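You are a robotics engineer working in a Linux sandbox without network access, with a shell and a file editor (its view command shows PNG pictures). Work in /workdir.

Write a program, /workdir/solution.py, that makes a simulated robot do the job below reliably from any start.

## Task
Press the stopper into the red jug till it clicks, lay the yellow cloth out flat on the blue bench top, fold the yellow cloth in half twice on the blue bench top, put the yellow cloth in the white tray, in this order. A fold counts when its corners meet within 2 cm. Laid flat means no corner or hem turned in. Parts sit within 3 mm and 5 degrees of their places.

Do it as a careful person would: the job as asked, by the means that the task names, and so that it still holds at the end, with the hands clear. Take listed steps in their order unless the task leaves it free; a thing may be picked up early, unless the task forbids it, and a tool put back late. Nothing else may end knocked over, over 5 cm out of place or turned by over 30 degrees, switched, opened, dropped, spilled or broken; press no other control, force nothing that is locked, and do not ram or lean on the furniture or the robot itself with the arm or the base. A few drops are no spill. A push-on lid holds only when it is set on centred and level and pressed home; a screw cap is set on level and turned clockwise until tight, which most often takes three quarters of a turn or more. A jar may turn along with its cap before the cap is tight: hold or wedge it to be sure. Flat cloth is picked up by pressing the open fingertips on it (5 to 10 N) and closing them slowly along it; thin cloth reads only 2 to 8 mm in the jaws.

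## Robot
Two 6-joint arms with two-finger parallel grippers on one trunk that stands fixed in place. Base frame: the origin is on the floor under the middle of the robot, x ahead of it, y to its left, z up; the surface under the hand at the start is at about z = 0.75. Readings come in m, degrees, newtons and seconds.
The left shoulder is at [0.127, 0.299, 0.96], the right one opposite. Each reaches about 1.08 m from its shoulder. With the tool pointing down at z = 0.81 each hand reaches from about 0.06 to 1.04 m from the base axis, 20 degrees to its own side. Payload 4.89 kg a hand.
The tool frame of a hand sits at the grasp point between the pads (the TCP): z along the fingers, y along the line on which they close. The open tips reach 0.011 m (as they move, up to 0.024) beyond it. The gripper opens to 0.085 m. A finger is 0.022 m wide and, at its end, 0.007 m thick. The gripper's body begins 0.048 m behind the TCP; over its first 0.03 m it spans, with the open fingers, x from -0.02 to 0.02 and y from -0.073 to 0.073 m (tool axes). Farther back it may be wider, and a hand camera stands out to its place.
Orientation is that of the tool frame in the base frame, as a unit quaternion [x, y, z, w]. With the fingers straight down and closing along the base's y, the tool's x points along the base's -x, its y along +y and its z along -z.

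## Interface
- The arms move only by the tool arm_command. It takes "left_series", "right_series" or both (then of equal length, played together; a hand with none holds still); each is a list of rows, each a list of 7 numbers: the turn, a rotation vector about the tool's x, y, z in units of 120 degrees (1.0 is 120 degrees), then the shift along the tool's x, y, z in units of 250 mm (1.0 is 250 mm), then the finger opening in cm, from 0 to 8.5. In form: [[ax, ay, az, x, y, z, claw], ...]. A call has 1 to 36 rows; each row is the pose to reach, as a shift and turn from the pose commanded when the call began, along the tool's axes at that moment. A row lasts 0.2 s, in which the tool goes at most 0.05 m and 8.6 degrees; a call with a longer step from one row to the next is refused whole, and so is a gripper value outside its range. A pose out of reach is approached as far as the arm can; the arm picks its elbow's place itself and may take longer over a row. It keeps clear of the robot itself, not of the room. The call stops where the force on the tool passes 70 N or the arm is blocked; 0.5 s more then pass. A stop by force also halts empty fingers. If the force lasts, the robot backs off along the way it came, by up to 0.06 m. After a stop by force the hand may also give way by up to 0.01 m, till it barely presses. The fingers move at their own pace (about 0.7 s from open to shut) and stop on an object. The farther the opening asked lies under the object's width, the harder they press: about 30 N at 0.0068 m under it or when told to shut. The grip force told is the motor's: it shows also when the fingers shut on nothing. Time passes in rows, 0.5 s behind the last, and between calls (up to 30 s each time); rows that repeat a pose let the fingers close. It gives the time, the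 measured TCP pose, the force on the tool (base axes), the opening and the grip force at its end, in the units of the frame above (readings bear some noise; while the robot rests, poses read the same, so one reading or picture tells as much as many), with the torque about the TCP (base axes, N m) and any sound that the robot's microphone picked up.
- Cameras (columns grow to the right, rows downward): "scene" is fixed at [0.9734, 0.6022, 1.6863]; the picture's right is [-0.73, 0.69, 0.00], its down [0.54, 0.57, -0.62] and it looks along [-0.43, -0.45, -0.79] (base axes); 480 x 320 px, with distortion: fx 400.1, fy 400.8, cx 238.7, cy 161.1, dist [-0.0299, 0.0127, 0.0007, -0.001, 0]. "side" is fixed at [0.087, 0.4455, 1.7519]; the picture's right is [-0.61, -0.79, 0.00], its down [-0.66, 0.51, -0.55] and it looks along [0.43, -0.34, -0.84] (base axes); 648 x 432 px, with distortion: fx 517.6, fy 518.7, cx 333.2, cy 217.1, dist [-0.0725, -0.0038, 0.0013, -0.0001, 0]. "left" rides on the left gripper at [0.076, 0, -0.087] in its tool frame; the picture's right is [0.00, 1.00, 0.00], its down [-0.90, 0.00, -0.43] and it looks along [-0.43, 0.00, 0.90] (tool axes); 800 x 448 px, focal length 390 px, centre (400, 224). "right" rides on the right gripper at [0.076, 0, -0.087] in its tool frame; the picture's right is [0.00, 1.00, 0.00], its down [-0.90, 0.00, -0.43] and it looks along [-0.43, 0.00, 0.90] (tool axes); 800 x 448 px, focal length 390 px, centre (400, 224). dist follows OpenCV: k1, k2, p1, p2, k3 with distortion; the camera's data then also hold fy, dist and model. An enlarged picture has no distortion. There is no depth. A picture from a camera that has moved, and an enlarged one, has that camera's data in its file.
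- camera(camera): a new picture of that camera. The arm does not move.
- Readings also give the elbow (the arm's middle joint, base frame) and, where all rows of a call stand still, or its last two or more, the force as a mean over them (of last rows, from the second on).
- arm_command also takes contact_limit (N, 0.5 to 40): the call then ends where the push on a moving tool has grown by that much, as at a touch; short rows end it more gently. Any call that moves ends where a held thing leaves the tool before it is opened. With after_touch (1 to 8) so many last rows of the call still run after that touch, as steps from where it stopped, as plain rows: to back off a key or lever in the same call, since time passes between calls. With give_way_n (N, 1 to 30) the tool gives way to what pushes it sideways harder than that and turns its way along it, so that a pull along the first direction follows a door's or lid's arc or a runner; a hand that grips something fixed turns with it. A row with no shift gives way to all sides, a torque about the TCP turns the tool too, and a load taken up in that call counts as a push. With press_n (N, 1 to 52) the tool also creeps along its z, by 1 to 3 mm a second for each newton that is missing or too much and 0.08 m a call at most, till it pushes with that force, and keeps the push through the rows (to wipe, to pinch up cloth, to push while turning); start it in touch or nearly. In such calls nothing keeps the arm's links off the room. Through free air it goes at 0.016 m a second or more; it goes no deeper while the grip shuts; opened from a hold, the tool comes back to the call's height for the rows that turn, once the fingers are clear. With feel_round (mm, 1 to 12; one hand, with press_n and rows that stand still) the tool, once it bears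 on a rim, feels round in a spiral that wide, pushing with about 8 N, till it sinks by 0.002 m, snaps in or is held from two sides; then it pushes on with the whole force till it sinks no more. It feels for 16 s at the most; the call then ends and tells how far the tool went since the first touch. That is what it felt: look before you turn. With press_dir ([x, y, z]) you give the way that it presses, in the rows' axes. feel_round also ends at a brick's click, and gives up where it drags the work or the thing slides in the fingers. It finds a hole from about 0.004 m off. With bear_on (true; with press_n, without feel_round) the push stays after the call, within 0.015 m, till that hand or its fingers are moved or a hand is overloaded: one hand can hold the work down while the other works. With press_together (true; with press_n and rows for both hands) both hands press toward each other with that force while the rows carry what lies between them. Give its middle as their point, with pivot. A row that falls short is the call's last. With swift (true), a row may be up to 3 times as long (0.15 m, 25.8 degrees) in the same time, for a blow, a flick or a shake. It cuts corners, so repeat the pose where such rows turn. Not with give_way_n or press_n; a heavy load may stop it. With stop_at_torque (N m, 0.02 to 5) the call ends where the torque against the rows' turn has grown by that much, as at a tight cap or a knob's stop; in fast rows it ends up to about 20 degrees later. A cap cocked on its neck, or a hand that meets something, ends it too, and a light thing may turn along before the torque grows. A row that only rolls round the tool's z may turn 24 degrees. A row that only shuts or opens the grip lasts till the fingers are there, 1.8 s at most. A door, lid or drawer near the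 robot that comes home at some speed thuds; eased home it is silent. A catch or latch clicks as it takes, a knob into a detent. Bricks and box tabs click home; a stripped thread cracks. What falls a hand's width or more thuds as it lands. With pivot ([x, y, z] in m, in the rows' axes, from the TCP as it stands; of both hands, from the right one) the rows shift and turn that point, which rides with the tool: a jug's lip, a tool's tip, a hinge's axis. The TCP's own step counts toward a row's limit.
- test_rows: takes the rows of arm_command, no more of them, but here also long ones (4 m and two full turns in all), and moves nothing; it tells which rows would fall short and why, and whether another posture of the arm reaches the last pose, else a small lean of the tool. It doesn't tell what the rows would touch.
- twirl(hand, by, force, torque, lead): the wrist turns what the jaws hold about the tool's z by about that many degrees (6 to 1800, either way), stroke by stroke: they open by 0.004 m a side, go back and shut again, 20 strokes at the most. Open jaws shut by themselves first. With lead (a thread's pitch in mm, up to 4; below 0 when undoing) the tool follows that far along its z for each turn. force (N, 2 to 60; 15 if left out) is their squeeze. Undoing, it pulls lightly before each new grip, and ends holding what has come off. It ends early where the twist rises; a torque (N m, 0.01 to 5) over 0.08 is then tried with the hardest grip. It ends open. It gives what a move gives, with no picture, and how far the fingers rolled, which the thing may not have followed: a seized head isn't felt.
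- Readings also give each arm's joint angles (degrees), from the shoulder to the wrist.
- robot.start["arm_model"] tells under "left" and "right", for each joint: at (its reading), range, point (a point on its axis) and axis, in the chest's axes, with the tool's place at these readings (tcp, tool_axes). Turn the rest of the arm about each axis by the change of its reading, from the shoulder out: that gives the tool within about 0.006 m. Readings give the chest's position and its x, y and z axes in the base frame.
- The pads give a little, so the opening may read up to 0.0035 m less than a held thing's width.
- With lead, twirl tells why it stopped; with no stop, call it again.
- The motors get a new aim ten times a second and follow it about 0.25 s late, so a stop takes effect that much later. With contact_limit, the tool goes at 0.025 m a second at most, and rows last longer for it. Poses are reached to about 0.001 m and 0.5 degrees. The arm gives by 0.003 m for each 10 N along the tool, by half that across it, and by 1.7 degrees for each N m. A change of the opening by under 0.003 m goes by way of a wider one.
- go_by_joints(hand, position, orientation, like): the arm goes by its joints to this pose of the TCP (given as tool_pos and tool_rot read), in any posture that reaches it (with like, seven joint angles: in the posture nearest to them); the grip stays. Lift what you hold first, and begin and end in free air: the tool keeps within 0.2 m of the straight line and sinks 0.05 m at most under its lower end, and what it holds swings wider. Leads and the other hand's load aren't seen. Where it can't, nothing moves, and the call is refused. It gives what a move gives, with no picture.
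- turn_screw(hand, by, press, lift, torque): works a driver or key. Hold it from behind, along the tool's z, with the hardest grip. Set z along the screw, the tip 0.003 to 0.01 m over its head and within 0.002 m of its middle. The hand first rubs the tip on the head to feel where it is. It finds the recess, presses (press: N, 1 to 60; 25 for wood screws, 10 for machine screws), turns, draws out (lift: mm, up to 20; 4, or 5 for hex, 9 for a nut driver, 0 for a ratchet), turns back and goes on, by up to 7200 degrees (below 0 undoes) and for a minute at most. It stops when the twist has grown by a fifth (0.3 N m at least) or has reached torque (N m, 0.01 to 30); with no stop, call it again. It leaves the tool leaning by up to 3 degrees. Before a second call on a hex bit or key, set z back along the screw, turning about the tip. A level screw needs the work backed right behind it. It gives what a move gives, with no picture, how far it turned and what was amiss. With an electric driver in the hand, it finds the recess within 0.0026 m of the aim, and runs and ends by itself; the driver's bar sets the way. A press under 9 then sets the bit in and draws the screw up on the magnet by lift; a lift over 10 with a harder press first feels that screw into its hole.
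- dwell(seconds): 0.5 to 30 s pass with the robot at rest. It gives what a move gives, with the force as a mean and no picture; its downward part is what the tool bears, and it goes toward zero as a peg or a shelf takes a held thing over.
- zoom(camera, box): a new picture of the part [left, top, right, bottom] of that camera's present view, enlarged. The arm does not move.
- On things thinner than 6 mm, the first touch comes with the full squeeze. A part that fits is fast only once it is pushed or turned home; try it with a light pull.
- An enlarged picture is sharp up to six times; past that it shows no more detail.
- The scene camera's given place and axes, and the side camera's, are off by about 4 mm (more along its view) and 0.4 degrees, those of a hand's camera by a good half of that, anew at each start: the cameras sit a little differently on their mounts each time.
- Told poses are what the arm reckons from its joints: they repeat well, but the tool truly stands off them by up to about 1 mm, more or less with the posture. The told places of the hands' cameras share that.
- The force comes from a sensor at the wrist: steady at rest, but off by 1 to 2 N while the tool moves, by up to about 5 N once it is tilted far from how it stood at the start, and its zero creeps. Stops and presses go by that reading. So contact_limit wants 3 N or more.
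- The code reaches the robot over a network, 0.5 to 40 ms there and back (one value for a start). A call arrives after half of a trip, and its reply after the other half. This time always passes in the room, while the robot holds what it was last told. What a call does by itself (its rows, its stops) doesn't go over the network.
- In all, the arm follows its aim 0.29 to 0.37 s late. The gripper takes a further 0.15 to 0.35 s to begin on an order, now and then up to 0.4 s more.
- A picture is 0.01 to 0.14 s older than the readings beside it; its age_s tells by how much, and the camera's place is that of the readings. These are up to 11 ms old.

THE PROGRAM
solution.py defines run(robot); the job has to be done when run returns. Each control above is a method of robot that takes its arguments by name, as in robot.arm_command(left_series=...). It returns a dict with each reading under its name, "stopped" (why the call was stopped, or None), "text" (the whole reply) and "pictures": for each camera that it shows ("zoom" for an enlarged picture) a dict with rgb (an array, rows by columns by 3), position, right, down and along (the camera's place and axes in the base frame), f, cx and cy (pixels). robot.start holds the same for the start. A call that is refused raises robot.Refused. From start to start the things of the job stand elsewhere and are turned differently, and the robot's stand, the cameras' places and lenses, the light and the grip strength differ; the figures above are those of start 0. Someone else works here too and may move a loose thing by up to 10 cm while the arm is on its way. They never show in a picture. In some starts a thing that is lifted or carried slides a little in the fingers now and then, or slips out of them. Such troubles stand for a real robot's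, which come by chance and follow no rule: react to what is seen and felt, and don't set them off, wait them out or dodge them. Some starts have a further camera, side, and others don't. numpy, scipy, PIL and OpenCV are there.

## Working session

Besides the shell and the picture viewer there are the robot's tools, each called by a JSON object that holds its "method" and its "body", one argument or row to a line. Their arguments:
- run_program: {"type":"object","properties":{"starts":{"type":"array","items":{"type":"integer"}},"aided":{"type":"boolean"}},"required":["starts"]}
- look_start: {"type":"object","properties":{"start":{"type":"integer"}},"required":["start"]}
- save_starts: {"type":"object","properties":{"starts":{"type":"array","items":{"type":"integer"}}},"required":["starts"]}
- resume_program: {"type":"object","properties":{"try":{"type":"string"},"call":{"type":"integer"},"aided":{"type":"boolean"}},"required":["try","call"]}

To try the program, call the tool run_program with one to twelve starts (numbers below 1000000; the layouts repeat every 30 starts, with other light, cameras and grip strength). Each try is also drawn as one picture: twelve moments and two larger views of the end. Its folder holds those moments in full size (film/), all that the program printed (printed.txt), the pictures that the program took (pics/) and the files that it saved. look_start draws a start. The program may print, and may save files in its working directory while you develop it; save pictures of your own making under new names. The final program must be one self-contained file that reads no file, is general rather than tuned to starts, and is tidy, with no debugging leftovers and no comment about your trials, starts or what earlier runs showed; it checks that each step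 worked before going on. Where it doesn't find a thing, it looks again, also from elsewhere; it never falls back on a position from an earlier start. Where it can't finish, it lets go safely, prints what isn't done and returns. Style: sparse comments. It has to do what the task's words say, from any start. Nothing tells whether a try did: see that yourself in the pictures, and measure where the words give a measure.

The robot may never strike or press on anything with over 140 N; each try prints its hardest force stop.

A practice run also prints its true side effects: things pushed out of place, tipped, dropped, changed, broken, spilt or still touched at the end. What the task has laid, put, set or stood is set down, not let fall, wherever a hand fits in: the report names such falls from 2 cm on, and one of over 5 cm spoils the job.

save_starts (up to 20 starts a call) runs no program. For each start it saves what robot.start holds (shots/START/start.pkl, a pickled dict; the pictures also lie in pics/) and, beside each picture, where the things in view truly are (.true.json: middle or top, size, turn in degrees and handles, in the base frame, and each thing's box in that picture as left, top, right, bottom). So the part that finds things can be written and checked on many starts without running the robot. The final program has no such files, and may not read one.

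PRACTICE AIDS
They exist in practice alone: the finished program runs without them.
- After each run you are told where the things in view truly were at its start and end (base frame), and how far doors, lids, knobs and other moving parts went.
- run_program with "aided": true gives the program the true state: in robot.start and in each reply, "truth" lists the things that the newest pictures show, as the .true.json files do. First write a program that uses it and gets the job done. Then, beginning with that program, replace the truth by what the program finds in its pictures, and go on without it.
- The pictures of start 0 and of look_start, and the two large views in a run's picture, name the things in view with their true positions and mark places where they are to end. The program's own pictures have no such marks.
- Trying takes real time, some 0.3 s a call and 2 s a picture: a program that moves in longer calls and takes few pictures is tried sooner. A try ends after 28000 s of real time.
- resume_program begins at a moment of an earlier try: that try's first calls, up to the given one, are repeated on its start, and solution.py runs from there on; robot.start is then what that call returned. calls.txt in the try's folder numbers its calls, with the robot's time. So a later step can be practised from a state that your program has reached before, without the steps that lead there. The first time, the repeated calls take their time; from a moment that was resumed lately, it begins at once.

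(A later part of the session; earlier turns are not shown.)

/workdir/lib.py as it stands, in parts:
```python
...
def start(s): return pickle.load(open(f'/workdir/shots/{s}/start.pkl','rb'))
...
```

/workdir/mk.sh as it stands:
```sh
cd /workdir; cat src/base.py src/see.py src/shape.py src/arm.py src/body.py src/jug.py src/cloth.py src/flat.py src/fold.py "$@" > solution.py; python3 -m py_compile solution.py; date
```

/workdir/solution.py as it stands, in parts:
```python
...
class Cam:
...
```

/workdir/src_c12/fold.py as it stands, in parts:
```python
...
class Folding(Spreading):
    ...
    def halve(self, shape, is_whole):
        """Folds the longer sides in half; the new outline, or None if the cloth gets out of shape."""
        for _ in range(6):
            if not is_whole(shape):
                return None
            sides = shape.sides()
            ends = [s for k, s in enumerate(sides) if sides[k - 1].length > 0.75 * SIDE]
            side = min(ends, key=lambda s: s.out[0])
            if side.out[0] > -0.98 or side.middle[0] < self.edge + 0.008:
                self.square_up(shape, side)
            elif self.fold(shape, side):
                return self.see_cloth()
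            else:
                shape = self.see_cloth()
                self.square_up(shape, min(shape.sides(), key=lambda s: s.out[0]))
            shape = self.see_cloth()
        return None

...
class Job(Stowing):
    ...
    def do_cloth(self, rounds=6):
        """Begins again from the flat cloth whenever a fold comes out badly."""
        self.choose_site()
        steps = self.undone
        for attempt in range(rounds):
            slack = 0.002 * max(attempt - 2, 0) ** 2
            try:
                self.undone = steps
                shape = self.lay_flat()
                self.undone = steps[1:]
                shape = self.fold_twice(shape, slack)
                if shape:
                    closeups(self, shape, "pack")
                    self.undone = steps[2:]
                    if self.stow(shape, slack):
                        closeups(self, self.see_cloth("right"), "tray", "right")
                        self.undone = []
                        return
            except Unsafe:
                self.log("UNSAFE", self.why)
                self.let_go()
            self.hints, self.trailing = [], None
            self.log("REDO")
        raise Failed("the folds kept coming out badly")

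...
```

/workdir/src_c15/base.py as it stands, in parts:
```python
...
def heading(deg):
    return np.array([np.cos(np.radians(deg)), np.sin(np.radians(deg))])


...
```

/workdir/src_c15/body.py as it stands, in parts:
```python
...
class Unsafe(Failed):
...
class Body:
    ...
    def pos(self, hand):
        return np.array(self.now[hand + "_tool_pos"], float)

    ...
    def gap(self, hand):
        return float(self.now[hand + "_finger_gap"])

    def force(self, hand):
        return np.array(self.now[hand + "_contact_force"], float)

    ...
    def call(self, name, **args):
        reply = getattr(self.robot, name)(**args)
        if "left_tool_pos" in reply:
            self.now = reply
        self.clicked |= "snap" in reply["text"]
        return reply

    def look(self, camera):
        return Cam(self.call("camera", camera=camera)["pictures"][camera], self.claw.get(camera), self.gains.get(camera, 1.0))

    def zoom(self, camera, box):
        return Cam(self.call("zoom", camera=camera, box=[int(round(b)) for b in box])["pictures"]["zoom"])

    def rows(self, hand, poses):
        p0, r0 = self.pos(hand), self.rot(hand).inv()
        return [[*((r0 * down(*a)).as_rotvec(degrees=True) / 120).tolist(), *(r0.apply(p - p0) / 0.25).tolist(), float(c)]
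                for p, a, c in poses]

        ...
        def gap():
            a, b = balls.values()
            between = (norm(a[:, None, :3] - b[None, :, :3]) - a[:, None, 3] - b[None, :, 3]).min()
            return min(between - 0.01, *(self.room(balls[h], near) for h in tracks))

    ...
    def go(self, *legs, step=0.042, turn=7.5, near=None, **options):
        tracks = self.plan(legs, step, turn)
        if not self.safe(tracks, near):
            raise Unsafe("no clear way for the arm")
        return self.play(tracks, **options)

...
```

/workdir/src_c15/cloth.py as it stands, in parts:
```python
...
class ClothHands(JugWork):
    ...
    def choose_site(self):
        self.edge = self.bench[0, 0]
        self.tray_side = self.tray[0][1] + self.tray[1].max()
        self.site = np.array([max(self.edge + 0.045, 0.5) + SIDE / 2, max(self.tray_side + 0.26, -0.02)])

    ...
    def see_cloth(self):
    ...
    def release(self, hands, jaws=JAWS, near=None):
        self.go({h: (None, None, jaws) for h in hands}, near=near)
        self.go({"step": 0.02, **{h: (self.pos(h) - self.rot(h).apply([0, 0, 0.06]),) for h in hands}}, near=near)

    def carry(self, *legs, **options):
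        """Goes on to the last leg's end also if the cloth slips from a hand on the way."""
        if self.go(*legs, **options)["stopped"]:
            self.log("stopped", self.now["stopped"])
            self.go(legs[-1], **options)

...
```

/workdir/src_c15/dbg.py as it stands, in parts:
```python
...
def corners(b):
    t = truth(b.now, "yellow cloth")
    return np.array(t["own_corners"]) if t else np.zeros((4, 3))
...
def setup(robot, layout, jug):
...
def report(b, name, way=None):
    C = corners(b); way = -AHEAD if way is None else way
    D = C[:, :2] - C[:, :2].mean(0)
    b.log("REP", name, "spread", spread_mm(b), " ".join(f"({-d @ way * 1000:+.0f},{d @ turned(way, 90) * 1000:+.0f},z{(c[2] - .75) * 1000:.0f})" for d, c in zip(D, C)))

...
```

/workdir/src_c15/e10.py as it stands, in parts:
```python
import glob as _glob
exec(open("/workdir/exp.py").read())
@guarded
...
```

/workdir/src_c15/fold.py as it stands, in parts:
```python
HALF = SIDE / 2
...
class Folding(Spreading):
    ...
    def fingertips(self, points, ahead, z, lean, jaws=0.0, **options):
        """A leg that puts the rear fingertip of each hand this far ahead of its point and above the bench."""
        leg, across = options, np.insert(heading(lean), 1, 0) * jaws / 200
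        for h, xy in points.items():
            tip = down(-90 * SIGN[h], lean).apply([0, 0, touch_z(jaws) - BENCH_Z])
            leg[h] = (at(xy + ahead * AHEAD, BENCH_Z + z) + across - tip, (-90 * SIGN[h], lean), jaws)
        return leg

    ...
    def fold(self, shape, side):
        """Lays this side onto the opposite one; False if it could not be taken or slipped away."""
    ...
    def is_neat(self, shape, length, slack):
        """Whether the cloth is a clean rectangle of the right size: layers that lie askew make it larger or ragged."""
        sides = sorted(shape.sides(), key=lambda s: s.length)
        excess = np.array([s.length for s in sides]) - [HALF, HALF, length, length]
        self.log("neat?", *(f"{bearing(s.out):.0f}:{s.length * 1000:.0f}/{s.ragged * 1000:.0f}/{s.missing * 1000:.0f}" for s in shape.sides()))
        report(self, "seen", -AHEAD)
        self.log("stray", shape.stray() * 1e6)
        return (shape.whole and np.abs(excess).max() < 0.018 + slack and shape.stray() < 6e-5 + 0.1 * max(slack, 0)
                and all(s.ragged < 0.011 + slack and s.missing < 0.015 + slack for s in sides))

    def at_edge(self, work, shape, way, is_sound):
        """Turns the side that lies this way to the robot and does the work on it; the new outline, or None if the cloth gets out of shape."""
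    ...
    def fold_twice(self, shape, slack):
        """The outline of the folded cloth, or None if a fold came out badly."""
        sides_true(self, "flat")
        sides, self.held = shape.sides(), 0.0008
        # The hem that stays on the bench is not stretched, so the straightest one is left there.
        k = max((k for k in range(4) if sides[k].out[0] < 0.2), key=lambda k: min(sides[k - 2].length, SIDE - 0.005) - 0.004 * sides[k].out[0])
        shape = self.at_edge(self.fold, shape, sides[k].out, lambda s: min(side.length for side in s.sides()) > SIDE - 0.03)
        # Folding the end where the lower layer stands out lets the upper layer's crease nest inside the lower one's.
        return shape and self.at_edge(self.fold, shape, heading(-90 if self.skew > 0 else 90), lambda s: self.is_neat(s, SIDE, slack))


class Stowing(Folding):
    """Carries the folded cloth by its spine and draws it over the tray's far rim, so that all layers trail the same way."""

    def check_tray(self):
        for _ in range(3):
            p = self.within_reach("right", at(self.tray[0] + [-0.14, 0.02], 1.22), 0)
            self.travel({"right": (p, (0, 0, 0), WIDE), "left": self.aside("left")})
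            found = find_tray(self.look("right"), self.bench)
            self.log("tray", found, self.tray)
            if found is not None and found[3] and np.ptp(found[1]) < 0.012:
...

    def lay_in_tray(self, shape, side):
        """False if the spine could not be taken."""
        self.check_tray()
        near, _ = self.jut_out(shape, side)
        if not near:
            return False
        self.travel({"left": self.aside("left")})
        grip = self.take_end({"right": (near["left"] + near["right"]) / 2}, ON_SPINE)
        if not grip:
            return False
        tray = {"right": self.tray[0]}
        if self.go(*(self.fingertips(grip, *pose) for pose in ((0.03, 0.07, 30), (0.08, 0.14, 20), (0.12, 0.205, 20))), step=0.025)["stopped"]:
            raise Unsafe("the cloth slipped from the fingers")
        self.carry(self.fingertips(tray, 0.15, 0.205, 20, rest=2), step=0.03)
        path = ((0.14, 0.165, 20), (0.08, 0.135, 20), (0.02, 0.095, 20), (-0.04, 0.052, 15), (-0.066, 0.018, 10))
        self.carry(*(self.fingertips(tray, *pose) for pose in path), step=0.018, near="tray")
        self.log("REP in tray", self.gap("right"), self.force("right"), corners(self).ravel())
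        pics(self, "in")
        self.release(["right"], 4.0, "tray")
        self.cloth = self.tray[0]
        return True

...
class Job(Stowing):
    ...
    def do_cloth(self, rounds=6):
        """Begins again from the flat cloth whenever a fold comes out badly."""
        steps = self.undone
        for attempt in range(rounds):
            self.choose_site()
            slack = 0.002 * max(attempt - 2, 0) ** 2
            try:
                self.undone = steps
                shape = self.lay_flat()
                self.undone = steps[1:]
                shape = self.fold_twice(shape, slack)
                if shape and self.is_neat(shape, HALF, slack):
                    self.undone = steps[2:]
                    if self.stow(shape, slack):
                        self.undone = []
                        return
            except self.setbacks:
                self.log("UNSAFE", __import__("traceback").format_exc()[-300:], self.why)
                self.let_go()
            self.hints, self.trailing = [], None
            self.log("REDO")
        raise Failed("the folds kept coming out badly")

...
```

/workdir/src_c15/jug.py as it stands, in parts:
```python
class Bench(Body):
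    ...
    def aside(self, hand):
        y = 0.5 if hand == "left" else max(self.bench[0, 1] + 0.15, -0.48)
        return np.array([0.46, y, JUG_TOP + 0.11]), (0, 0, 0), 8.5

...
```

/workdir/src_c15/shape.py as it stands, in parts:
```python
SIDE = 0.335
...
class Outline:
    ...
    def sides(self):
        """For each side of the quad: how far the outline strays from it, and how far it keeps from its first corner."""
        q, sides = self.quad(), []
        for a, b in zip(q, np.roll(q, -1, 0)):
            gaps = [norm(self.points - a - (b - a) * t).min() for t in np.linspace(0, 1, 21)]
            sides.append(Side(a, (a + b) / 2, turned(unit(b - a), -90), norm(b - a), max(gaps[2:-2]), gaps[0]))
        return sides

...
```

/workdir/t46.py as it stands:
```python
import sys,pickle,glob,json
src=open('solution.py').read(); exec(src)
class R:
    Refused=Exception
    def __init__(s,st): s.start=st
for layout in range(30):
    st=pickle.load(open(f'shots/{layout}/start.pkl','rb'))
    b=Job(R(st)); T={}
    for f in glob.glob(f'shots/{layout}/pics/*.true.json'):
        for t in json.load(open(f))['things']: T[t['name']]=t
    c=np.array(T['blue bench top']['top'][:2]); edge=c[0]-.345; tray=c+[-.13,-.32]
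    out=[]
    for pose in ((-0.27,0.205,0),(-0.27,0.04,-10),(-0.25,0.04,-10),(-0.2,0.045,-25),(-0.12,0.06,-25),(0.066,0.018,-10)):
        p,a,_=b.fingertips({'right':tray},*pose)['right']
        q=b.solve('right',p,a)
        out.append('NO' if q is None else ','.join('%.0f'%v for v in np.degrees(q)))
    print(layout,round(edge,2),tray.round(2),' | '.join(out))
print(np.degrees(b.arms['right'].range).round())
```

```bash
cd /workdir; python3 - <<'EOF'
s=open('src/fold.py').read()
old=s[s.index('        tray = {"right": self.tray[0]}\n'):s.index('        self.log("REP in tray"')]
new='''        self.draw_in(grip)
'''
s=s.replace(old,new)
s=s.replace('''    def lay_in_tray(self, shape, side):''','''    def draw_in(self, grip):
        tray, front = {"right": self.tray[0]}, self.edge - self.tray[0][0]
        if self.go(*(self.fingertips(grip, *pose) for pose in ((0.03, 0.07, 30), (0.08, 0.14, 20), (0.12, 0.205, 20))), step=0.025)["stopped"]:
            raise Unsafe("the cloth slipped from the fingers")
        self.carry(self.fingertips(tray, front - 0.05, 0.205, 0, rest=2), self.fingertips(tray, front - 0.05, 0.03, -10), step=0.03)
        self.log("REP hangs", self.gap("right"), self.pos("right"), corners(self).ravel())
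        path = ((front + 0.015, 0.035, -25), (-0.12, 0.058, -25), (-0.02, 0.048, -20), (0.04, 0.03, -15), (0.066, 0.018, -10))
        self.carry(*(self.fingertips(tray, *pose) for pose in path), step=0.018, near="tray")

    def lay_in_tray(self, shape, side):''')
s=s.replace('''"""Carries the folded cloth by its spine and draws it over the tray's far rim, so that all layers trail the same way."""''','''"""Hangs the folded cloth by its spine before the bench and draws it up over the edge into the tray, which opens its curled sides."""''')
open('src/fold.py','w').write(s)
EOF
cat > src/e22.py <<'EOF'

exec(open("/workdir/exp.py").read())
@guarded
def run(robot):
    b = setup(robot, LAYOUT, JUG)
    b.claw = dict(left=8.5, right=0.0); b.edge = EDGE
    b.look("scene"); report(b, "before")
    b.draw_in({"right": np.array(GRIP)})
    b.log("REP in tray", b.gap("right"), b.force("right"), corners(b).ravel())
    b.release(["right"], 4.0, "tray")
    b.cloth = b.tray[0]
    shape = b.see_cloth()
    b.log("REP", b.is_neat(shape, HALF, -0.004), shape.middle - b.tray[0])
EOF
cat > exp.py <<'EOF'
LAYOUT, JUG, EDGE, GRIP = 6, (0.595, 0.465), 0.5267, (0.5217, 0.0033)
EOF
sh mk.sh src/dbg.py src/e22.py
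```

```text
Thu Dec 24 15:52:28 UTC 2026
```

{"method": "resume_program", "body": {
  "try": "096_start66",
  "call": 210,
  "aided": true
}}

```text
start 66: the program ran to its end; ended at 422 s after 8 calls; force stops 0; side effects: none; picture: runs/107_start66/film.png
truly, at the start (base frame, m): small red jug middle [0.669, 0.186, 0.842], turned -144.0 degrees; small black stopper middle [0.664, 0.318, 0.77], turned 68.0 degrees; yellow cloth middle [0.877, 0.183, 0.767], its own corners [[0.78, 0.223, 0.751], [0.859, 0.107, 0.751], [0.866, 0.068, 0.78], [0.949, 0.268, 0.751]], 33% lying open; blue bench top top [0.875, -0.07, 0.75], turned -90.0 degrees; tray top [0.745, -0.39, 0.754], turned -90.0 degrees
truly, at the end (base frame, m): small red jug middle [0.601, 0.473, 0.842], turned -144.0 degrees; small black stopper middle [0.591, 0.466, 0.931], turned 70.0 degrees; yellow cloth middle [0.755, -0.386, 0.757], its own corners [[0.674, -0.306, 0.755], [0.688, -0.324, 0.76], [0.675, -0.308, 0.755], [0.676, -0.31, 0.768]], 25% lying open; blue bench top top [0.875, -0.07, 0.75], turned -90.0 degrees; tray top [0.745, -0.39, 0.754], turned -90.0 degrees
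```

```bash
cd /workdir; cat runs/107_start66/log.txt | cut -c1-260
```

```text
      c1 camera {'camera': 'scene'}
[402.5 79s c1] REP before spread 20 (+3,-5,z3) (-3,+13,z2) (+2,-3,z13) (-3,-4,z1)
      c2 t405.3 {} r:11 p[0.6334 0.0043 0.9787] a[90. 20. -0.] f[-0.9  0.4 -1.5] g0.0032 22.9 
      c3 t410.6 {} r:23 p[ 0.4806 -0.3898  0.8048] a[ 90. -10.  -0.] f[-0.5 -0.6 -0.7] g0.0032 22.8 
[410.6 111s c3] REP hangs 0.0032 [ 0.4806 -0.3898  0.8048] [ 0.465 -0.307  0.632  0.462 -0.323  0.642  0.482 -0.306  0.635  0.449 -0.312  0.638]
      c4 t415.4 {} r:21 p[ 0.8155 -0.3901  0.7924] a[ 90. -10.  -0.] f[-1.  -0.5  0.2] g0.0032 22.9 
[415.4 138s c4] REP in tray 0.0032 [-1.  -0.5  0.2] [ 0.674 -0.306  0.755  0.688 -0.324  0.76   0.675 -0.308  0.755  0.676 -0.31   0.769]
      c5 t416.8 {} r:1 p[ 0.8156 -0.3915  0.7921] a[ 90. -10.  -0.] f[-1.1 -0.5 -0.2] g0.0404 0.0 
      c6 t418.0 {} r:3 p[ 0.826  -0.3908  0.8509] a[ 90. -10.  -0.] f[ 0.3 -1.  -1. ] g0.0404 0.1 
      c7 t421.8 {} l:16 p[0.4604 0.5    1.0601] a[0. 0. 0.] f[ 0.2 -0.9  0.2] g0.0853 0.0 r:16 p[ 0.6141 -0.4104  1.1997] a[-0.  0.  0.] f[-0.4 -0.9 -1.4] g0.0853 0.1 
      c8 camera {'camera': 'right'}
[421.8 151s c8] view 0.2668834929828469 (True, array([ 0.7588, -0.3855]))
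[421.8 151s c8] neat? -179:169/2/5 -90:176/1/2 1:169/1/3 90:175/1/2
[421.8 151s c8] REP seen spread 23 (-4,-6,z5) (+10,+12,z10) (-3,-4,z5) (-2,-2,z18)
[421.8 151s c8] stray 0.0
[421.8 151s c8] REP True [0.0138 0.0045]
```

```bash
cd /workdir; sed -i 's/(0.04, 0.03, -15), (0.066, 0.018, -10))/(0.035, 0.03, -15), (0.058, 0.018, -10))/' src/fold.py; grep -E 'REP gripped|REP edges' runs/106_start132/log.txt | tail -2 | cut -c1-200; grep -E ' c(4[0-9]) ' runs/106_start132/log.txt | grep contact_limit | cut -c1-120 | tail -1; python3 - <<'EOF'
import re
L=open('/workdir/runs/106_start132/log.txt').read()
g=re.findall(r"REP gripped[^\n]*'right': array\(\[([^\]]*)\]",L)[-1]
e=re.findall(r"REP edges (\S+)",L)[-1]
open('/workdir/exp.py','w').write(f"LAYOUT, JUG, EDGE, GRIP = 12, (0.5, 0.57), {e}, ({g})\n")
EOF
cat exp.py; sh mk.sh src/dbg.py src/e22.py
```

```text
[369.3 519s c194] REP edges 0.4275 [np.float64(2.7755575615628914e-17), np.float64(0.0005000000000000282)]
[379.0 534s c197] REP gripped [(0.0028, 43.4)] {'right': array([0.4222, 0.0157])} [0. 0. 0. 0. 0. 0. 0. 0. 0. 0. 0. 0.]
      c44 t64.2 {'contact_limit': 4} l:7 p[0.4948 0.5649 0.9249] a[-56.   0.   1.] f[-0.1  0.1 -2.2] g0.0572 42.9 ["stop
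LAYOUT, JUG, EDGE, GRIP = 12, (0.5, 0.57), 0.4275, (0.4222, 0.0157)
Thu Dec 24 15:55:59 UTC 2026
```

{"method": "resume_program", "body": {
  "try": "106_start132",
  "call": 197,
  "aided": true
}}

```text
start 132: the program ran to its end; ended at 398 s after 8 calls; force stops 0; side effects: none; picture: runs/108_start132/film.png
truly, at the start (base frame, m): small red jug middle [0.536, 0.266, 0.842], turned -52.0 degrees; small black stopper middle [0.489, 0.425, 0.77], turned -88.0 degrees; yellow cloth middle [0.785, 0.272, 0.769], its own corners [[0.696, 0.289, 0.77], [0.762, 0.18, 0.774], [0.798, 0.15, 0.751], [0.817, 0.38, 0.751]], 31% lying open; blue bench top top [0.775, 0.03, 0.75], turned -90.0 degrees; tray top [0.645, -0.29, 0.754], turned -90.0 degrees
truly, at the end (base frame, m): small red jug middle [0.487, 0.574, 0.842], turned -52.0 degrees; small black stopper middle [0.495, 0.565, 0.931], turned -86.0 degrees; yellow cloth middle [0.644, -0.291, 0.757], its own corners [[0.562, -0.377, 0.757], [0.561, -0.353, 0.765], [0.571, -0.373, 0.755], [0.564, -0.375, 0.756]], 26% lying open; blue bench top top [0.775, 0.03, 0.75], turned -90.0 degrees; tray top [0.645, -0.29, 0.754], turned -90.0 degrees
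```

```bash
cd /workdir; cat runs/108_start132/log.txt | cut -c1-260
```

```text
      c1 camera {'camera': 'scene'}
[379.0 574s c1] REP before spread 25 (-0,+11,z7) (+1,-13,z1) (-3,+1,z9) (+3,+2,z4)
      c2 t382.0 {} r:11 p[0.5332 0.0161 0.9781] a[90. 20.  0.] f[-1.   1.5  0.4] g0.0028 42.6 
      c3 t386.7 {} r:20 p[ 0.3827 -0.2904  0.8052] a[ 90. -10.  -0.] f[ 0.  -0.6  1.2] g0.0028 42.8 
[386.7 612s c3] REP hangs 0.0028 [ 0.3827 -0.2904  0.8052] [ 0.379 -0.374  0.632  0.347 -0.351  0.636  0.408 -0.364  0.642  0.381 -0.373  0.633]
      c4 t391.6 {} r:21 p[ 0.7069 -0.2906  0.794 ] a[ 90. -10.   0.] f[-0.6 -0.6  1.6] g0.0028 42.7 
[391.6 642s c4] REP in tray 0.0028 [-0.6 -0.6  1.6] [ 0.562 -0.377  0.757  0.562 -0.353  0.765  0.571 -0.373  0.755  0.564 -0.375  0.756]
      c5 t393.1 {} r:1 p[ 0.707  -0.2905  0.7932] a[ 90. -10.   0.] f[-0.3  0.   0.8] g0.04 0.1 
      c6 t394.4 {} r:3 p[ 0.7173 -0.291   0.8519] a[ 90. -10.   0.] f[-0.2 -0.8  0.6] g0.04 0.0 
      c7 t398.4 {} l:16 p[0.4604 0.5002 1.0605] a[0. 0. 0.] f[-0.2 -0.5 -0.4] g0.0848 0.1 r:16 p[ 0.5155 -0.3089  1.2018] a[-0. -0. -0.] f[ 0.1 -0.2  0.7] g0.0852 0.0 
      c8 camera {'camera': 'right'}
[398.4 653s c8] view 0.36374248162174194 (True, array([ 0.6518, -0.2897]))
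[398.4 653s c8] neat? -89:205/2/14 -0:200/2/11 90:201/2/9 179:204/2/9
[398.4 653s c8] REP seen spread 25 (-2,+8,z7) (-3,-17,z15) (+6,+4,z5) (-1,+6,z6)
[398.4 653s c8] stray 512.0
[398.4 653s c8] REP False [0.0068 0.0003]
```

```bash
cd /workdir; cat > t47.py <<'EOF'
import re,glob,numpy as np
for d in sorted(sum((glob.glob(f'/workdir/runs/{p}_start*') for p in ('095','096','101','106')),[])):
    L=open(d+'/log.txt').read().splitlines()
    ev=[];f1=None;skews=[]
    for i,l in enumerate(L):
        if 'REP flat' in l: skews=[];f1=[]
        if 'REP skew' in l: skews.append(float(l.split()[-1])*1000); fresh=True
        if 'neat?' in l and skews:
            S=[tuple(map(float,re.split('[:/]',t))) for t in l.split('neat? ')[1].split()]
            S=np.array(S); n=S[:,1]
            feat=lambda: 'dl%2.0f ds%2.0f ang%2.0f max%3.0f'%(*(sorted([(n[0]+n[2],abs(n[0]-n[2])),(n[1]+n[3],abs(n[1]-n[3]))])[k][1] for k in (1,0)), np.abs((S[:,0]-np.roll(S[:,0],1))%360-90).max(), sorted(n)[1] if n.max()>250 else n.max())
            if len(skews)==1: f1.append(feat())
            elif fresh:
                print(d[14:], 'F1',f1[0],'|',f1[-1],'sk%3.0f'%skews[0],' F2',feat(),'sk%4.0f'%skews[1],L[i+1].split('seen')[1][:70]); fresh=False
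EOF
python3 t47.py
```

```text
095_start100 F1 dl 8 ds 3 ang 3 max166 | dl13 ds 6 ang 3 max166 sk -5  F2 dl 4 ds 0 ang 3 max168 sk  -3  spread 188 (+38,-34,z1) (+21,-36,z3) (+33,-31,z1) (-92,+102,z12)
095_start100 F1 dl 1 ds 1 ang 1 max167 | dl 2 ds 3 ang 1 max166 sk -2  F2 dl 1 ds 3 ang 3 max168 sk  -1  spread 20 (+6,-4,z7) (-11,+4,z1) (-1,-1,z1) (+5,+0,z6)
095_start59 F1 dl 1 ds 1 ang 1 max167 | dl 0 ds 1 ang 2 max166 sk  1  F2 dl 1 ds 0 ang 1 max168 sk   2  spread 8 (-1,+3,z2) (-4,-2,z1) (+2,-1,z6) (+2,-1,z2)
095_start61 F1 dl 1 ds 3 ang 2 max167 | dl 3 ds 2 ang 2 max166 sk -2  F2 dl 6 ds 3 ang 3 max172 sk  -2  spread 12 (+0,-1,z1) (+6,+1,z1) (-4,+4,z6) (-3,-3,z1)
095_start65 F1 dl 4 ds 2 ang 2 max168 | dl 0 ds 1 ang 1 max167 sk -2  F2 dl 6 ds 3 ang 1 max172 sk  -1  spread 10 (-1,-2,z9) (+0,-0,z1) (+3,-1,z2) (-4,+4,z7)
095_start72 F1 dl 1 ds 3 ang 1 max168 | dl 3 ds 1 ang 1 max165 sk -2  F2 dl 2 ds 1 ang 1 max171 sk  -1  spread 7 (+3,-1,z1) (+2,-0,z1) (-1,-2,z5) (-2,+3,z4)
095_start84 F1 dl 1 ds 2 ang 0 max165 | dl 1 ds 6 ang 1 max167 sk  1  F2 dl 5 ds 1 ang 4 max172 sk   1  spread 21 (+5,+10,z1) (+2,-5,z13) (-1,-7,z12) (-5,+4,z17)
096_start66 F1 dl 1 ds 9 ang 2 max168 | dl 8 ds 5 ang 3 max166 sk -4  F2 dl 2 ds 1 ang 4 max170 sk   1  spread 20 (+3,-5,z3) (-4,+13,z3) (+3,-3,z13) (-3,-4,z1)
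096_start73 F1 dl 4 ds 5 ang 3 max168 | dl 2 ds 2 ang 3 max168 sk -1  F2 dl 1 ds 3 ang 1 max170 sk   1  spread 14 (+3,+3,z9) (-4,-1,z7) (-5,-1,z12) (+4,-3,z1)
096_start79 F1 dl 0 ds 2 ang 2 max171 | dl 3 ds 2 ang 1 max170 sk  4  F2 dl 2 ds 1 ang 1 max172 sk   1  spread 9 (+3,+4,z2) (-4,-1,z3) (-1,+2,z4) (+2,-5,z1)
096_start92 F1 dl 7 ds 2 ang 2 max168 | dl 5 ds 4 ang 1 max168 sk  5  F2 dl 1 ds 4 ang 1 max172 sk  -2  spread 13 (-1,+2,z2) (-5,+5,z1) (+2,-3,z2) (+3,-5,z2)
096_start92 F1 dl 3 ds 3 ang 2 max169 | dl 2 ds 0 ang 1 max166 sk  2  F2 dl 3 ds 1 ang 1 max172 sk   3  spread 12 (+4,+1,z4) (-8,-0,z1) (+2,+5,z1) (+3,-5,z1)
096_start93 F1 dl 2 ds 0 ang 1 max168 | dl 2 ds 8 ang 1 max172 sk  1  F2 dl 1 ds 4 ang 2 max172 sk  -2  spread 23 (+5,+4,z2) (+4,+3,z1) (+2,+5,z3) (-11,-12,z2)
096_start97 F1 dl 5 ds 7 ang 3 max169 | dl 1 ds 6 ang 1 max168 sk  4  F2 dl11 ds 3 ang 5 max175 sk   2  spread 8 (-2,+1,z2) (-3,+1,z1) (+1,-0,z6) (+5,-1,z1)
101_start106 F1 dl 2 ds 4 ang 1 max167 | dl 8 ds 7 ang 2 max169 sk  0  F2 dl11 ds 7 ang 4 max178 sk   4  spread 40 (+14,+7,z31) (+0,+7,z12) (-8,-9,z1) (-8,-5,z1)
101_start106 F1 dl 2 ds 4 ang 4 max166 | dl 5 ds 1 ang 3 max167 sk  3  F2 dl21 ds 0 ang 5 max199 sk  10  spread 51 (-19,+1,z1) (+24,+6,z14) (+17,+7,z20) (-22,-12,z0)
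101_start128 F1 dl 0 ds 4 ang 1 max169 | dl 3 ds 3 ang 2 max168 sk  5  F2 dl 4 ds 3 ang 2 max174 sk  -3  spread 19 (-4,-4,z1) (-9,-1,z1) (+9,+4,z1) (+3,+1,z2)
101_start64 F1 dl 3 ds 7 ang 1 max166 | dl 7 ds 5 ang 3 max168 sk -2  F2 dl 4 ds 3 ang 3 max170 sk   2  spread 19 (+3,+5,z3) (+9,-2,z1) (-2,-3,z1) (-10,-1,z0)
101_start69 F1 dl13 ds 5 ang 4 max161 | dl 5 ds 3 ang 1 max167 sk -2  F2 dl 1 ds 4 ang 1 max172 sk  -2  spread 17 (+4,-2,z2) (-1,-2,z17) (-0,+0,z17) (-2,+3,z1)
101_start71 F1 dl 0 ds 1 ang 1 max168 | dl 3 ds 2 ang 1 max167 sk  0  F2 dl11 ds 1 ang 4 max180 sk  -2  spread 25 (-8,-3,z2) (-10,+0,z1) (+7,+4,z19) (+13,-2,z1)
101_start74 F1 dl 4 ds 2 ang 2 max168 | dl 2 ds 1 ang 3 max165 sk -9  F2 dl 1 ds 7 ang 2 max170 sk   1  spread 11 (+5,+0,z6) (-4,+1,z1) (-5,+0,z1) (+5,-2,z1)
101_start75 F1 dl 2 ds 3 ang 1 max165 | dl 8 ds 3 ang 2 max166 sk -2  F2 dl 2 ds 2 ang 1 max170 sk   1  spread 8 (+0,+4,z1) (+3,-2,z1) (-1,-3,z6) (-2,+1,z1)
101_start78 F1 dl 1 ds 1 ang 2 max169 | dl 5 ds 0 ang 3 max169 sk -1  F2 dl 2 ds 1 ang 1 max171 sk  -1  spread 22 (-5,-1,z1) (-11,+3,z1) (+6,-2,z2) (+11,-1,z1)
101_start80 F1 dl 1 ds 4 ang 1 max167 | dl 2 ds 2 ang 1 max166 sk -5  F2 dl 1 ds 4 ang 2 max169 sk   0  spread 12 (-2,+2,z1) (-6,-1,z1) (+2,-3,z2) (+5,+3,z3)
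101_start90 F1 dl 4 ds 1 ang 2 max170 | dl 3 ds 3 ang 2 max170 sk -1  F2 dl 4 ds 3 ang 2 max172 sk  -1  spread 22 (+12,-1,z1) (-10,+1,z1) (-6,+2,z1) (+3,-0,z2)
101_start90 F1 dl 1 ds 3 ang 0 max170 | dl 1 ds 1 ang 1 max168 sk  4  F2 dl 7 ds 3 ang 3 max186 sk   8  spread 35 (+8,-6,z21) (-15,+3,z1) (-12,+3,z2) (+20,+0,z3)
106_start130 F1 dl 6 ds 4 ang 2 max170 | dl 0 ds 4 ang 2 max170 sk  2  F2 dl 5 ds 3 ang 2 max173 sk   2  spread 0 (+0,+0,z-750) (+0,+0,z-750) (+0,+0,z-750) (+0,+0,z-750)
106_start131 F1 dl 0 ds 3 ang 1 max171 | dl 0 ds 3 ang 1 max169 sk  1  F2 dl 3 ds 7 ang 3 max172 sk   1  spread 0 (+0,+0,z-750) (+0,+0,z-750) (+0,+0,z-750) (+0,+0,z-750)
106_start132 F1 dl 7 ds 3 ang 5 max167 | dl17 ds 9 ang 7 max172 sk  5  F2 dl 6 ds 3 ang 5 max175 sk -12  spread 0 (+0,+0,z-750) (+0,+0,z-750) (+0,+0,z-750) (+0,+0,z-750)
106_start133 F1 dl 5 ds 2 ang 2 max168 | dl 4 ds 3 ang 1 max167 sk -3  F2 dl 3 ds 4 ang 1 max171 sk  -1  spread 0 (+0,+0,z-750) (+0,+0,z-750) (+0,+0,z-750) (+0,+0,z-750)
106_start134 F1 dl 1 ds 8 ang 2 max171 | dl 2 ds 7 ang 1 max169 sk -2  F2 dl 0 ds 3 ang 1 max171 sk   0  spread 0 (+0,+0,z-750) (+0,+0,z-750) (+0,+0,z-750) (+0,+0,z-750)
106_start135 F1 dl 6 ds 4 ang 3 max170 | dl 6 ds 1 ang 1 max167 sk -1  F2 dl 5 ds 6 ang 3 max172 sk  -2  spread 0 (+0,+0,z-750) (+0,+0,z-750) (+0,+0,z-750) (+0,+0,z-750)
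```

```bash
cd /workdir; python3 - <<'EOF'
s=open('src/fold.py').read()
s=s.replace('''        sides = sorted(shape.sides(), key=lambda s: s.length)
        excess = np.array([s.length for s in sides]) - [HALF, HALF, length, length]
''','''        sides = shape.sides()
        excess = np.sort([s.length for s in sides]) - [HALF, HALF, length, length]
        askew = max(abs(s.out @ sides[k - 1].out) for k, s in enumerate(sides))
''')
s=s.replace('''                and all(s.ragged < 0.011 + slack''','''                and askew < 0.1 + 5 * max(slack, 0) and all(s.ragged < 0.011 + slack''')
s=s.replace('''        return shape and self.at_edge(self.fold, shape, heading(-90 if self.skew > 0 else 90), lambda s: self.is_neat(s, SIDE, slack))
''','''        shape = shape and self.at_edge(self.fold, shape, heading(-90 if self.skew > 0 else 90), lambda s: self.is_neat(s, SIDE, slack))
        return shape if shape and abs(self.skew) < 0.007 + slack and self.is_neat(shape, HALF, slack) else None
''')
s=s.replace("                if shape and self.is_neat(shape, HALF, slack):\n                    self.undone = steps[2:]","                if shape:\n                    self.undone = steps[2:]")
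open('src/fold.py','w').write(s)
EOF
grep -n 'self.zoom\|\.why' src/{base,see,shape,arm,body,jug,cloth,flat,fold}.py | cut -c1-140; cat tidy.py; cat > src/e23.py <<'EOF'

@guarded
def run(robot):
    b = Job(robot)
    T = {t["name"]: t for t in robot.start["truth"]}
    c = np.array(T["blue bench top"]["top"][:2]); b.bench = np.array([c - [.345, .605], c + [.345, .605]])
    b.tray = (c + [-.13, -.32], np.array([.115, .115]), 0.0, True); b.choose_site()
    g = {"right": np.array([b.edge, -0.1])}
    b.go({"left": b.aside("left")}); b.go(b.fingertips(g, 0.0, 0.3, 30))
    b.draw_in(g); b.log("REP", b.edge, b.tray[0], b.pos("right"))
EOF
sh mk.sh src/dbg.py src/e23.py
```

```text
src/body.py:139:                    self.why = ("reach", h, p, a)
src/body.py:143:                self.why = ("gap", gap(), [self.room(balls[h], near) for h in tracks], row)
src/flat.py:234:                self.log("UNSAFE", __import__("traceback").format_exc()[-300:], self.why)
src/fold.py:282:                self.log("UNSAFE", __import__("traceback").format_exc()[-300:], self.why)
import ast, re, sys
names = "base see shape arm body jug cloth flat fold".split()
src = "".join(open(f"/workdir/src/{n}.py").read() for n in names)
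DEBUG = ("self.log(", "job.log(", "save(", "hung(", "pics(", "report(", "closeups(", "sides_true(", "self.why =")
out = [l for l in src.split("\n") if not l.strip().startswith(DEBUG) and not l.rstrip().endswith("# dbg")]
text = "\n".join(out)
tree = ast.parse(text)
for f in ast.walk(tree):
    if isinstance(f, ast.FunctionDef):
        st = {n.id for n in ast.walk(f) if isinstance(n, ast.Name) and isinstance(n.ctx, ast.Store)} | {a.arg for a in f.args.args}
        ld = {n.id for n in ast.walk(f) if isinstance(n, ast.Name) and isinstance(n.ctx, ast.Load)}
        if st - ld - {"_", "self"}: print("unused in", f.name, st - ld - {"_", "self"})
        if len(re.findall(r"\b" + f.name + r"\b", text)) < 2 and f.name != "run": print("unused def", f.name)
for n in tree.body:
    if isinstance(n, ast.Assign):
        for t in ast.walk(n.targets[0]):
            if isinstance(t, ast.Name) and len(re.findall(r"\b" + t.id + r"\b", text)) < 2: print("unused const", t.id)
open("/workdir/solution.py", "w").write(text)
print(len(out), "lines; longest", max(map(len, out)))
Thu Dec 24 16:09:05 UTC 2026
```

{"method": "run_program", "body": {
  "starts": [1,10],
  "aided": true
}}

```text
start 1: the program ran to its end; ended at 2 s after 1 calls; force stops 0; side effects: none; picture: runs/109_start1/film.png
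truly, at the start (base frame, m): small red jug middle [0.47, 0.28, 0.842], turned -116.0 degrees; small black stopper middle [0.397, 0.397, 0.77], turned -97.0 degrees; yellow cloth middle [0.699, 0.327, 0.771], its own corners [[0.634, 0.38, 0.762], [0.683, 0.253, 0.751], [0.653, 0.251, 0.784], [0.736, 0.457, 0.751]], 25% lying open; blue bench top top [0.675, 0.03, 0.75], turned -90.0 degrees; tray top [0.545, -0.29, 0.754], turned -90.0 degrees; white tray middle [0.545, -0.29, 0.766], turned -90.0 degrees
truly, at the end (base frame, m): small red jug middle [0.47, 0.28, 0.842], turned -116.0 degrees; small black stopper middle [0.397, 0.397, 0.77], turned -97.0 degrees; yellow cloth middle [0.699, 0.327, 0.771], its own corners [[0.634, 0.38, 0.762], [0.683, 0.253, 0.751], [0.653, 0.251, 0.784], [0.736, 0.457, 0.751]], 25% lying open; blue bench top top [0.675, 0.03, 0.75], turned -90.0 degrees; tray top [0.545, -0.29, 0.754], turned -90.0 degrees; white tray middle [0.545, -0.29, 0.766], turned -90.0 degrees
EXC

start 10: the program ran to its end; ended at 20 s after 5 calls; force stops 0; side effects: none; picture: runs/109_start10/film.png
truly, at the start (base frame, m): small red jug middle [0.387, 0.04, 0.842], turned -145.0 degrees; small black stopper middle [0.505, 0.129, 0.77], turned 48.0 degrees; yellow cloth middle [0.722, 0.178, 0.77], its own corners [[0.624, 0.197, 0.759], [0.664, 0.112, 0.751], [0.753, 0.042, 0.751], [0.742, 0.261, 0.751]], 31% lying open; blue bench top top [0.675, -0.12, 0.75], turned -90.0 degrees; tray top [0.545, -0.44, 0.754], turned -90.0 degrees; white tray middle [0.545, -0.44, 0.766], turned -90.0 degrees
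truly, at the end (base frame, m): small red jug middle [0.387, 0.04, 0.842], turned -145.0 degrees; small black stopper middle [0.505, 0.129, 0.77], turned 48.0 degrees; yellow cloth middle [0.722, 0.178, 0.77], its own corners [[0.624, 0.197, 0.759], [0.664, 0.112, 0.751], [0.753, 0.042, 0.751], [0.742, 0.261, 0.751]], 31% lying open; blue bench top top [0.675, -0.12, 0.75], turned -90.0 degrees; tray top [0.545, -0.44, 0.754], turned -90.0 degrees; white tray middle [0.545, -0.44, 0.766], turned -90.0 degrees; box of wipes middle [0.955, -0.6, 0.785], turned -86.0 degrees; yellow dust cap middle [0.482, 0.77, 0.758], turned -90.0 degrees; yellow dust cap middle [0.41, 0.77, 0.758], turned -90.0 degrees; short card strip middle [0.57, 0.83, 0.789], turned -90.0 degrees
```

```bash
cd /workdir; cat runs/109_start1/log.txt runs/109_start10/log.txt | cut -c1-300
```

```text
      c1 t1.6 {} l:4 p[0.46   0.5001 1.0601] a[0. 0. 0.] f[0.  0.4 0.1] g0.0853 0.1 
Traceback (most recent call last):
  File "solution.py", line 1687, in run
    try: f(robot)
         ~^^^^^^^
  File "solution.py", line 1774, in run
    b.go({"left": b.aside("left")}); b.go(b.fingertips(g, 0.0, 0.3, 30))
                                     ~~~~^^^^^^^^^^^^^^^^^^^^^^^^^^^^^^^
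  File "solution.py", line 620, in go
    raise Unsafe("no clear way for the arm")
<run_path>.Unsafe: no clear way for the arm
      c1 t2.1 {} l:7 p[0.4595 0.4999 1.0605] a[-0.  0. -0.] f[-0.1  0.5 -0.3] g0.0851 0.0 
      c2 t5.3 {} r:13 p[ 0.3173 -0.0998  1.0719] a[90. 30.  0.] f[0.3 0.8 0.8] g0.0 27.3 
      c3 t9.6 {} r:18 p[ 0.4413 -0.1008  0.9777] a[90. 20.  0.] f[-0.7  0.9  0. ] g0.0 27.1 
      c4 t14.5 {} r:21 p[ 0.2821 -0.4389  0.8056] a[ 90. -10.  -0.] f[-0.1 -0.8  0.7] g0.0 27.7 
[14.5 10s c4] REP hangs 0.0 [ 0.2821 -0.4389  0.8056] [0.624 0.197 0.759 0.664 0.112 0.751 0.753 0.042 0.751 0.742 0.261 0.751]
      c5 t19.5 {} r:22 p[ 0.608  -0.4406  0.7931] a[ 90. -10.  -0.] f[-0.4 -0.5  0.6] g0.0 27.4 
[19.5 13s c5] REP 0.33000000000000007 [ 0.545 -0.44 ] [ 0.608  -0.4406  0.7931]
```

```bash
cd /workdir; cat > src/e23.py <<'EOF'

@guarded
def run(robot):
    b = Job(robot)
    T = {t["name"]: t for t in robot.start["truth"]}
    c = np.array(T["blue bench top"]["top"][:2]); b.bench = np.array([c - [.345, .605], c + [.345, .605]])
    b.tray = (c + [-.13, -.32], np.array([.115, .115]), 0.0, True); b.choose_site()
    g = {"right": np.array([b.edge, 0.0])}
    try:
        b.go({"left": b.aside("left")}); b.go({"right": (np.array([0.42, -0.1, 1.0]), 90, 0.0)}); b.go(b.fingertips(g, 0.0, 0.07, 30))
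        b.draw_in(g); b.log("REP", b.edge, b.tray[0], b.pos("right"))
    except Unsafe: b.log("UNSAFE", b.why)
EOF
sh mk.sh src/dbg.py src/e23.py; python3 t46.py | grep -c NO; python3 t46.py | cut -c1-22 | cut -d' ' -f2- | sort | uniq -c
```

```text
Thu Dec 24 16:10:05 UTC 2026
0
      1  170.]
      2 0.33 [ 0.55 -0.29] 
      1 0.33 [ 0.55 -0.29] -
      1 0.33 [ 0.55 -0.34] 
      1 0.33 [ 0.55 -0.34] -
      2 0.33 [ 0.55 -0.39] 
      1 0.33 [ 0.55 -0.39] -
      1 0.33 [ 0.55 -0.44] 
      1 0.38 [ 0.6  -0.29] 
      1 0.38 [ 0.6  -0.29] -
      3 0.38 [ 0.6  -0.34] 
      1 0.38 [ 0.6  -0.34] -
      1 0.43 [ 0.64 -0.29] 
      2 0.43 [ 0.64 -0.34] 
      1 0.43 [ 0.64 -0.39] 
      3 0.48 [ 0.7  -0.29] 
      1 0.48 [ 0.7  -0.34] 
      1 0.48 [ 0.7  -0.39] 
      3 0.48 [ 0.7  -0.39] -
      1 0.53 [ 0.74 -0.29] -
      1 0.53 [ 0.74 -0.39] -
      1 0.53 [ 0.74 -0.44] 
      1 [   2.  164.]
      1 [ -66.  273.]
      1 [ -95.  112.]
      1 [-170.  170.]
      1 [-175.  175.]]
```

{"method": "run_program", "body": {
  "starts": [1],
  "aided": true
}}

```text
start 1: the program ran to its end; ended at 19 s after 6 calls; force stops 0; side effects: none; picture: runs/110_start1/film.png
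truly, at the start (base frame, m): small red jug middle [0.47, 0.28, 0.842], turned -116.0 degrees; small black stopper middle [0.397, 0.397, 0.77], turned -97.0 degrees; yellow cloth middle [0.699, 0.327, 0.771], its own corners [[0.634, 0.38, 0.762], [0.683, 0.253, 0.751], [0.653, 0.251, 0.784], [0.736, 0.457, 0.751]], 25% lying open; blue bench top top [0.675, 0.03, 0.75], turned -90.0 degrees; tray top [0.545, -0.29, 0.754], turned -90.0 degrees; white tray middle [0.545, -0.29, 0.766], turned -90.0 degrees
truly, at the end (base frame, m): small red jug middle [0.47, 0.28, 0.842], turned -116.0 degrees; small black stopper middle [0.397, 0.397, 0.77], turned -97.0 degrees; yellow cloth middle [0.699, 0.327, 0.771], its own corners [[0.634, 0.38, 0.762], [0.683, 0.253, 0.751], [0.653, 0.251, 0.784], [0.736, 0.457, 0.751]], 25% lying open; blue bench top top [0.675, 0.03, 0.75], turned -90.0 degrees; tray top [0.545, -0.29, 0.754], turned -90.0 degrees; white tray middle [0.545, -0.29, 0.766], turned -90.0 degrees; box of wipes middle [0.955, -0.45, 0.785], turned -86.0 degrees
```

```bash
cd /workdir; cat runs/110_start1/log.txt | cut -c1-300
```

```text
      c1 t1.7 {} l:4 p[0.46   0.4998 1.0598] a[0. 0. 0.] f[-0.3  0.6  0.4] g0.0853 0.1 
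      c2 t4.8 {} r:12 p[ 0.4201 -0.1001  1.0001] a[90. -0.  0.] f[1.3 0.7 0.5] g0.0 24.9 
      c3 t6.7 {} r:6 p[ 0.3172 -0.      0.8414] a[90. 30.  0.] f[2.1 1.6 0.3] g0.0 26.2 
      c4 t9.3 {} r:10 p[0.4423 0.0007 0.9784] a[90. 20.  0.] f[1.6 0.4 0.6] g0.0 26.3 
      c5 t14.1 {} r:20 p[ 0.2832 -0.2906  0.8054] a[ 90. -10.  -0.] f[ 0.2  0.1 -0.1] g0.0 25.9 
[14.1 14s c5] REP hangs 0.0 [ 0.2832 -0.2906  0.8054] [0.634 0.38  0.762 0.683 0.253 0.751 0.653 0.251 0.784 0.736 0.457 0.751]
      c6 t19.1 {} r:22 p[ 0.608  -0.2905  0.794 ] a[ 90. -10.   0.] f[-0.5 -0.7 -0.2] g0.0 25.8 
[19.1 20s c6] REP 0.33000000000000007 [ 0.545 -0.29 ] [ 0.608  -0.2905  0.794 ]
```

```bash
cd /workdir; python3 - <<'EOF'
s=open('src/body.py').read()
old=s[s.index("    def zoom(self, camera, box):"):s.index("    def rows(self, hand, poses):")]
open('src/body.py','w').write(s.replace(old,''))
open('src/dbg.py','a').write('\nBody.zoom = lambda self, camera, box: Cam(self.call("zoom", camera=camera, box=[int(round(b)) for b in box])["pictures"]["zoom"])\n')
EOF
rm -rf src_c16; cp -r src src_c16; python3 tidy.py; python3 -m py_compile solution.py; grep -nE 'log\(|save\(|dbg|truth|open\(|pickle|ncall|\.why|corners\(self' solution.py; cp solution.py tidy_c16.py
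```

```text
1592 lines; longest 148
99:        edges = np.minimum(np.abs(cv2.Sobel(np.log(band + 10), -1, 1, 0)), 0.5)
```

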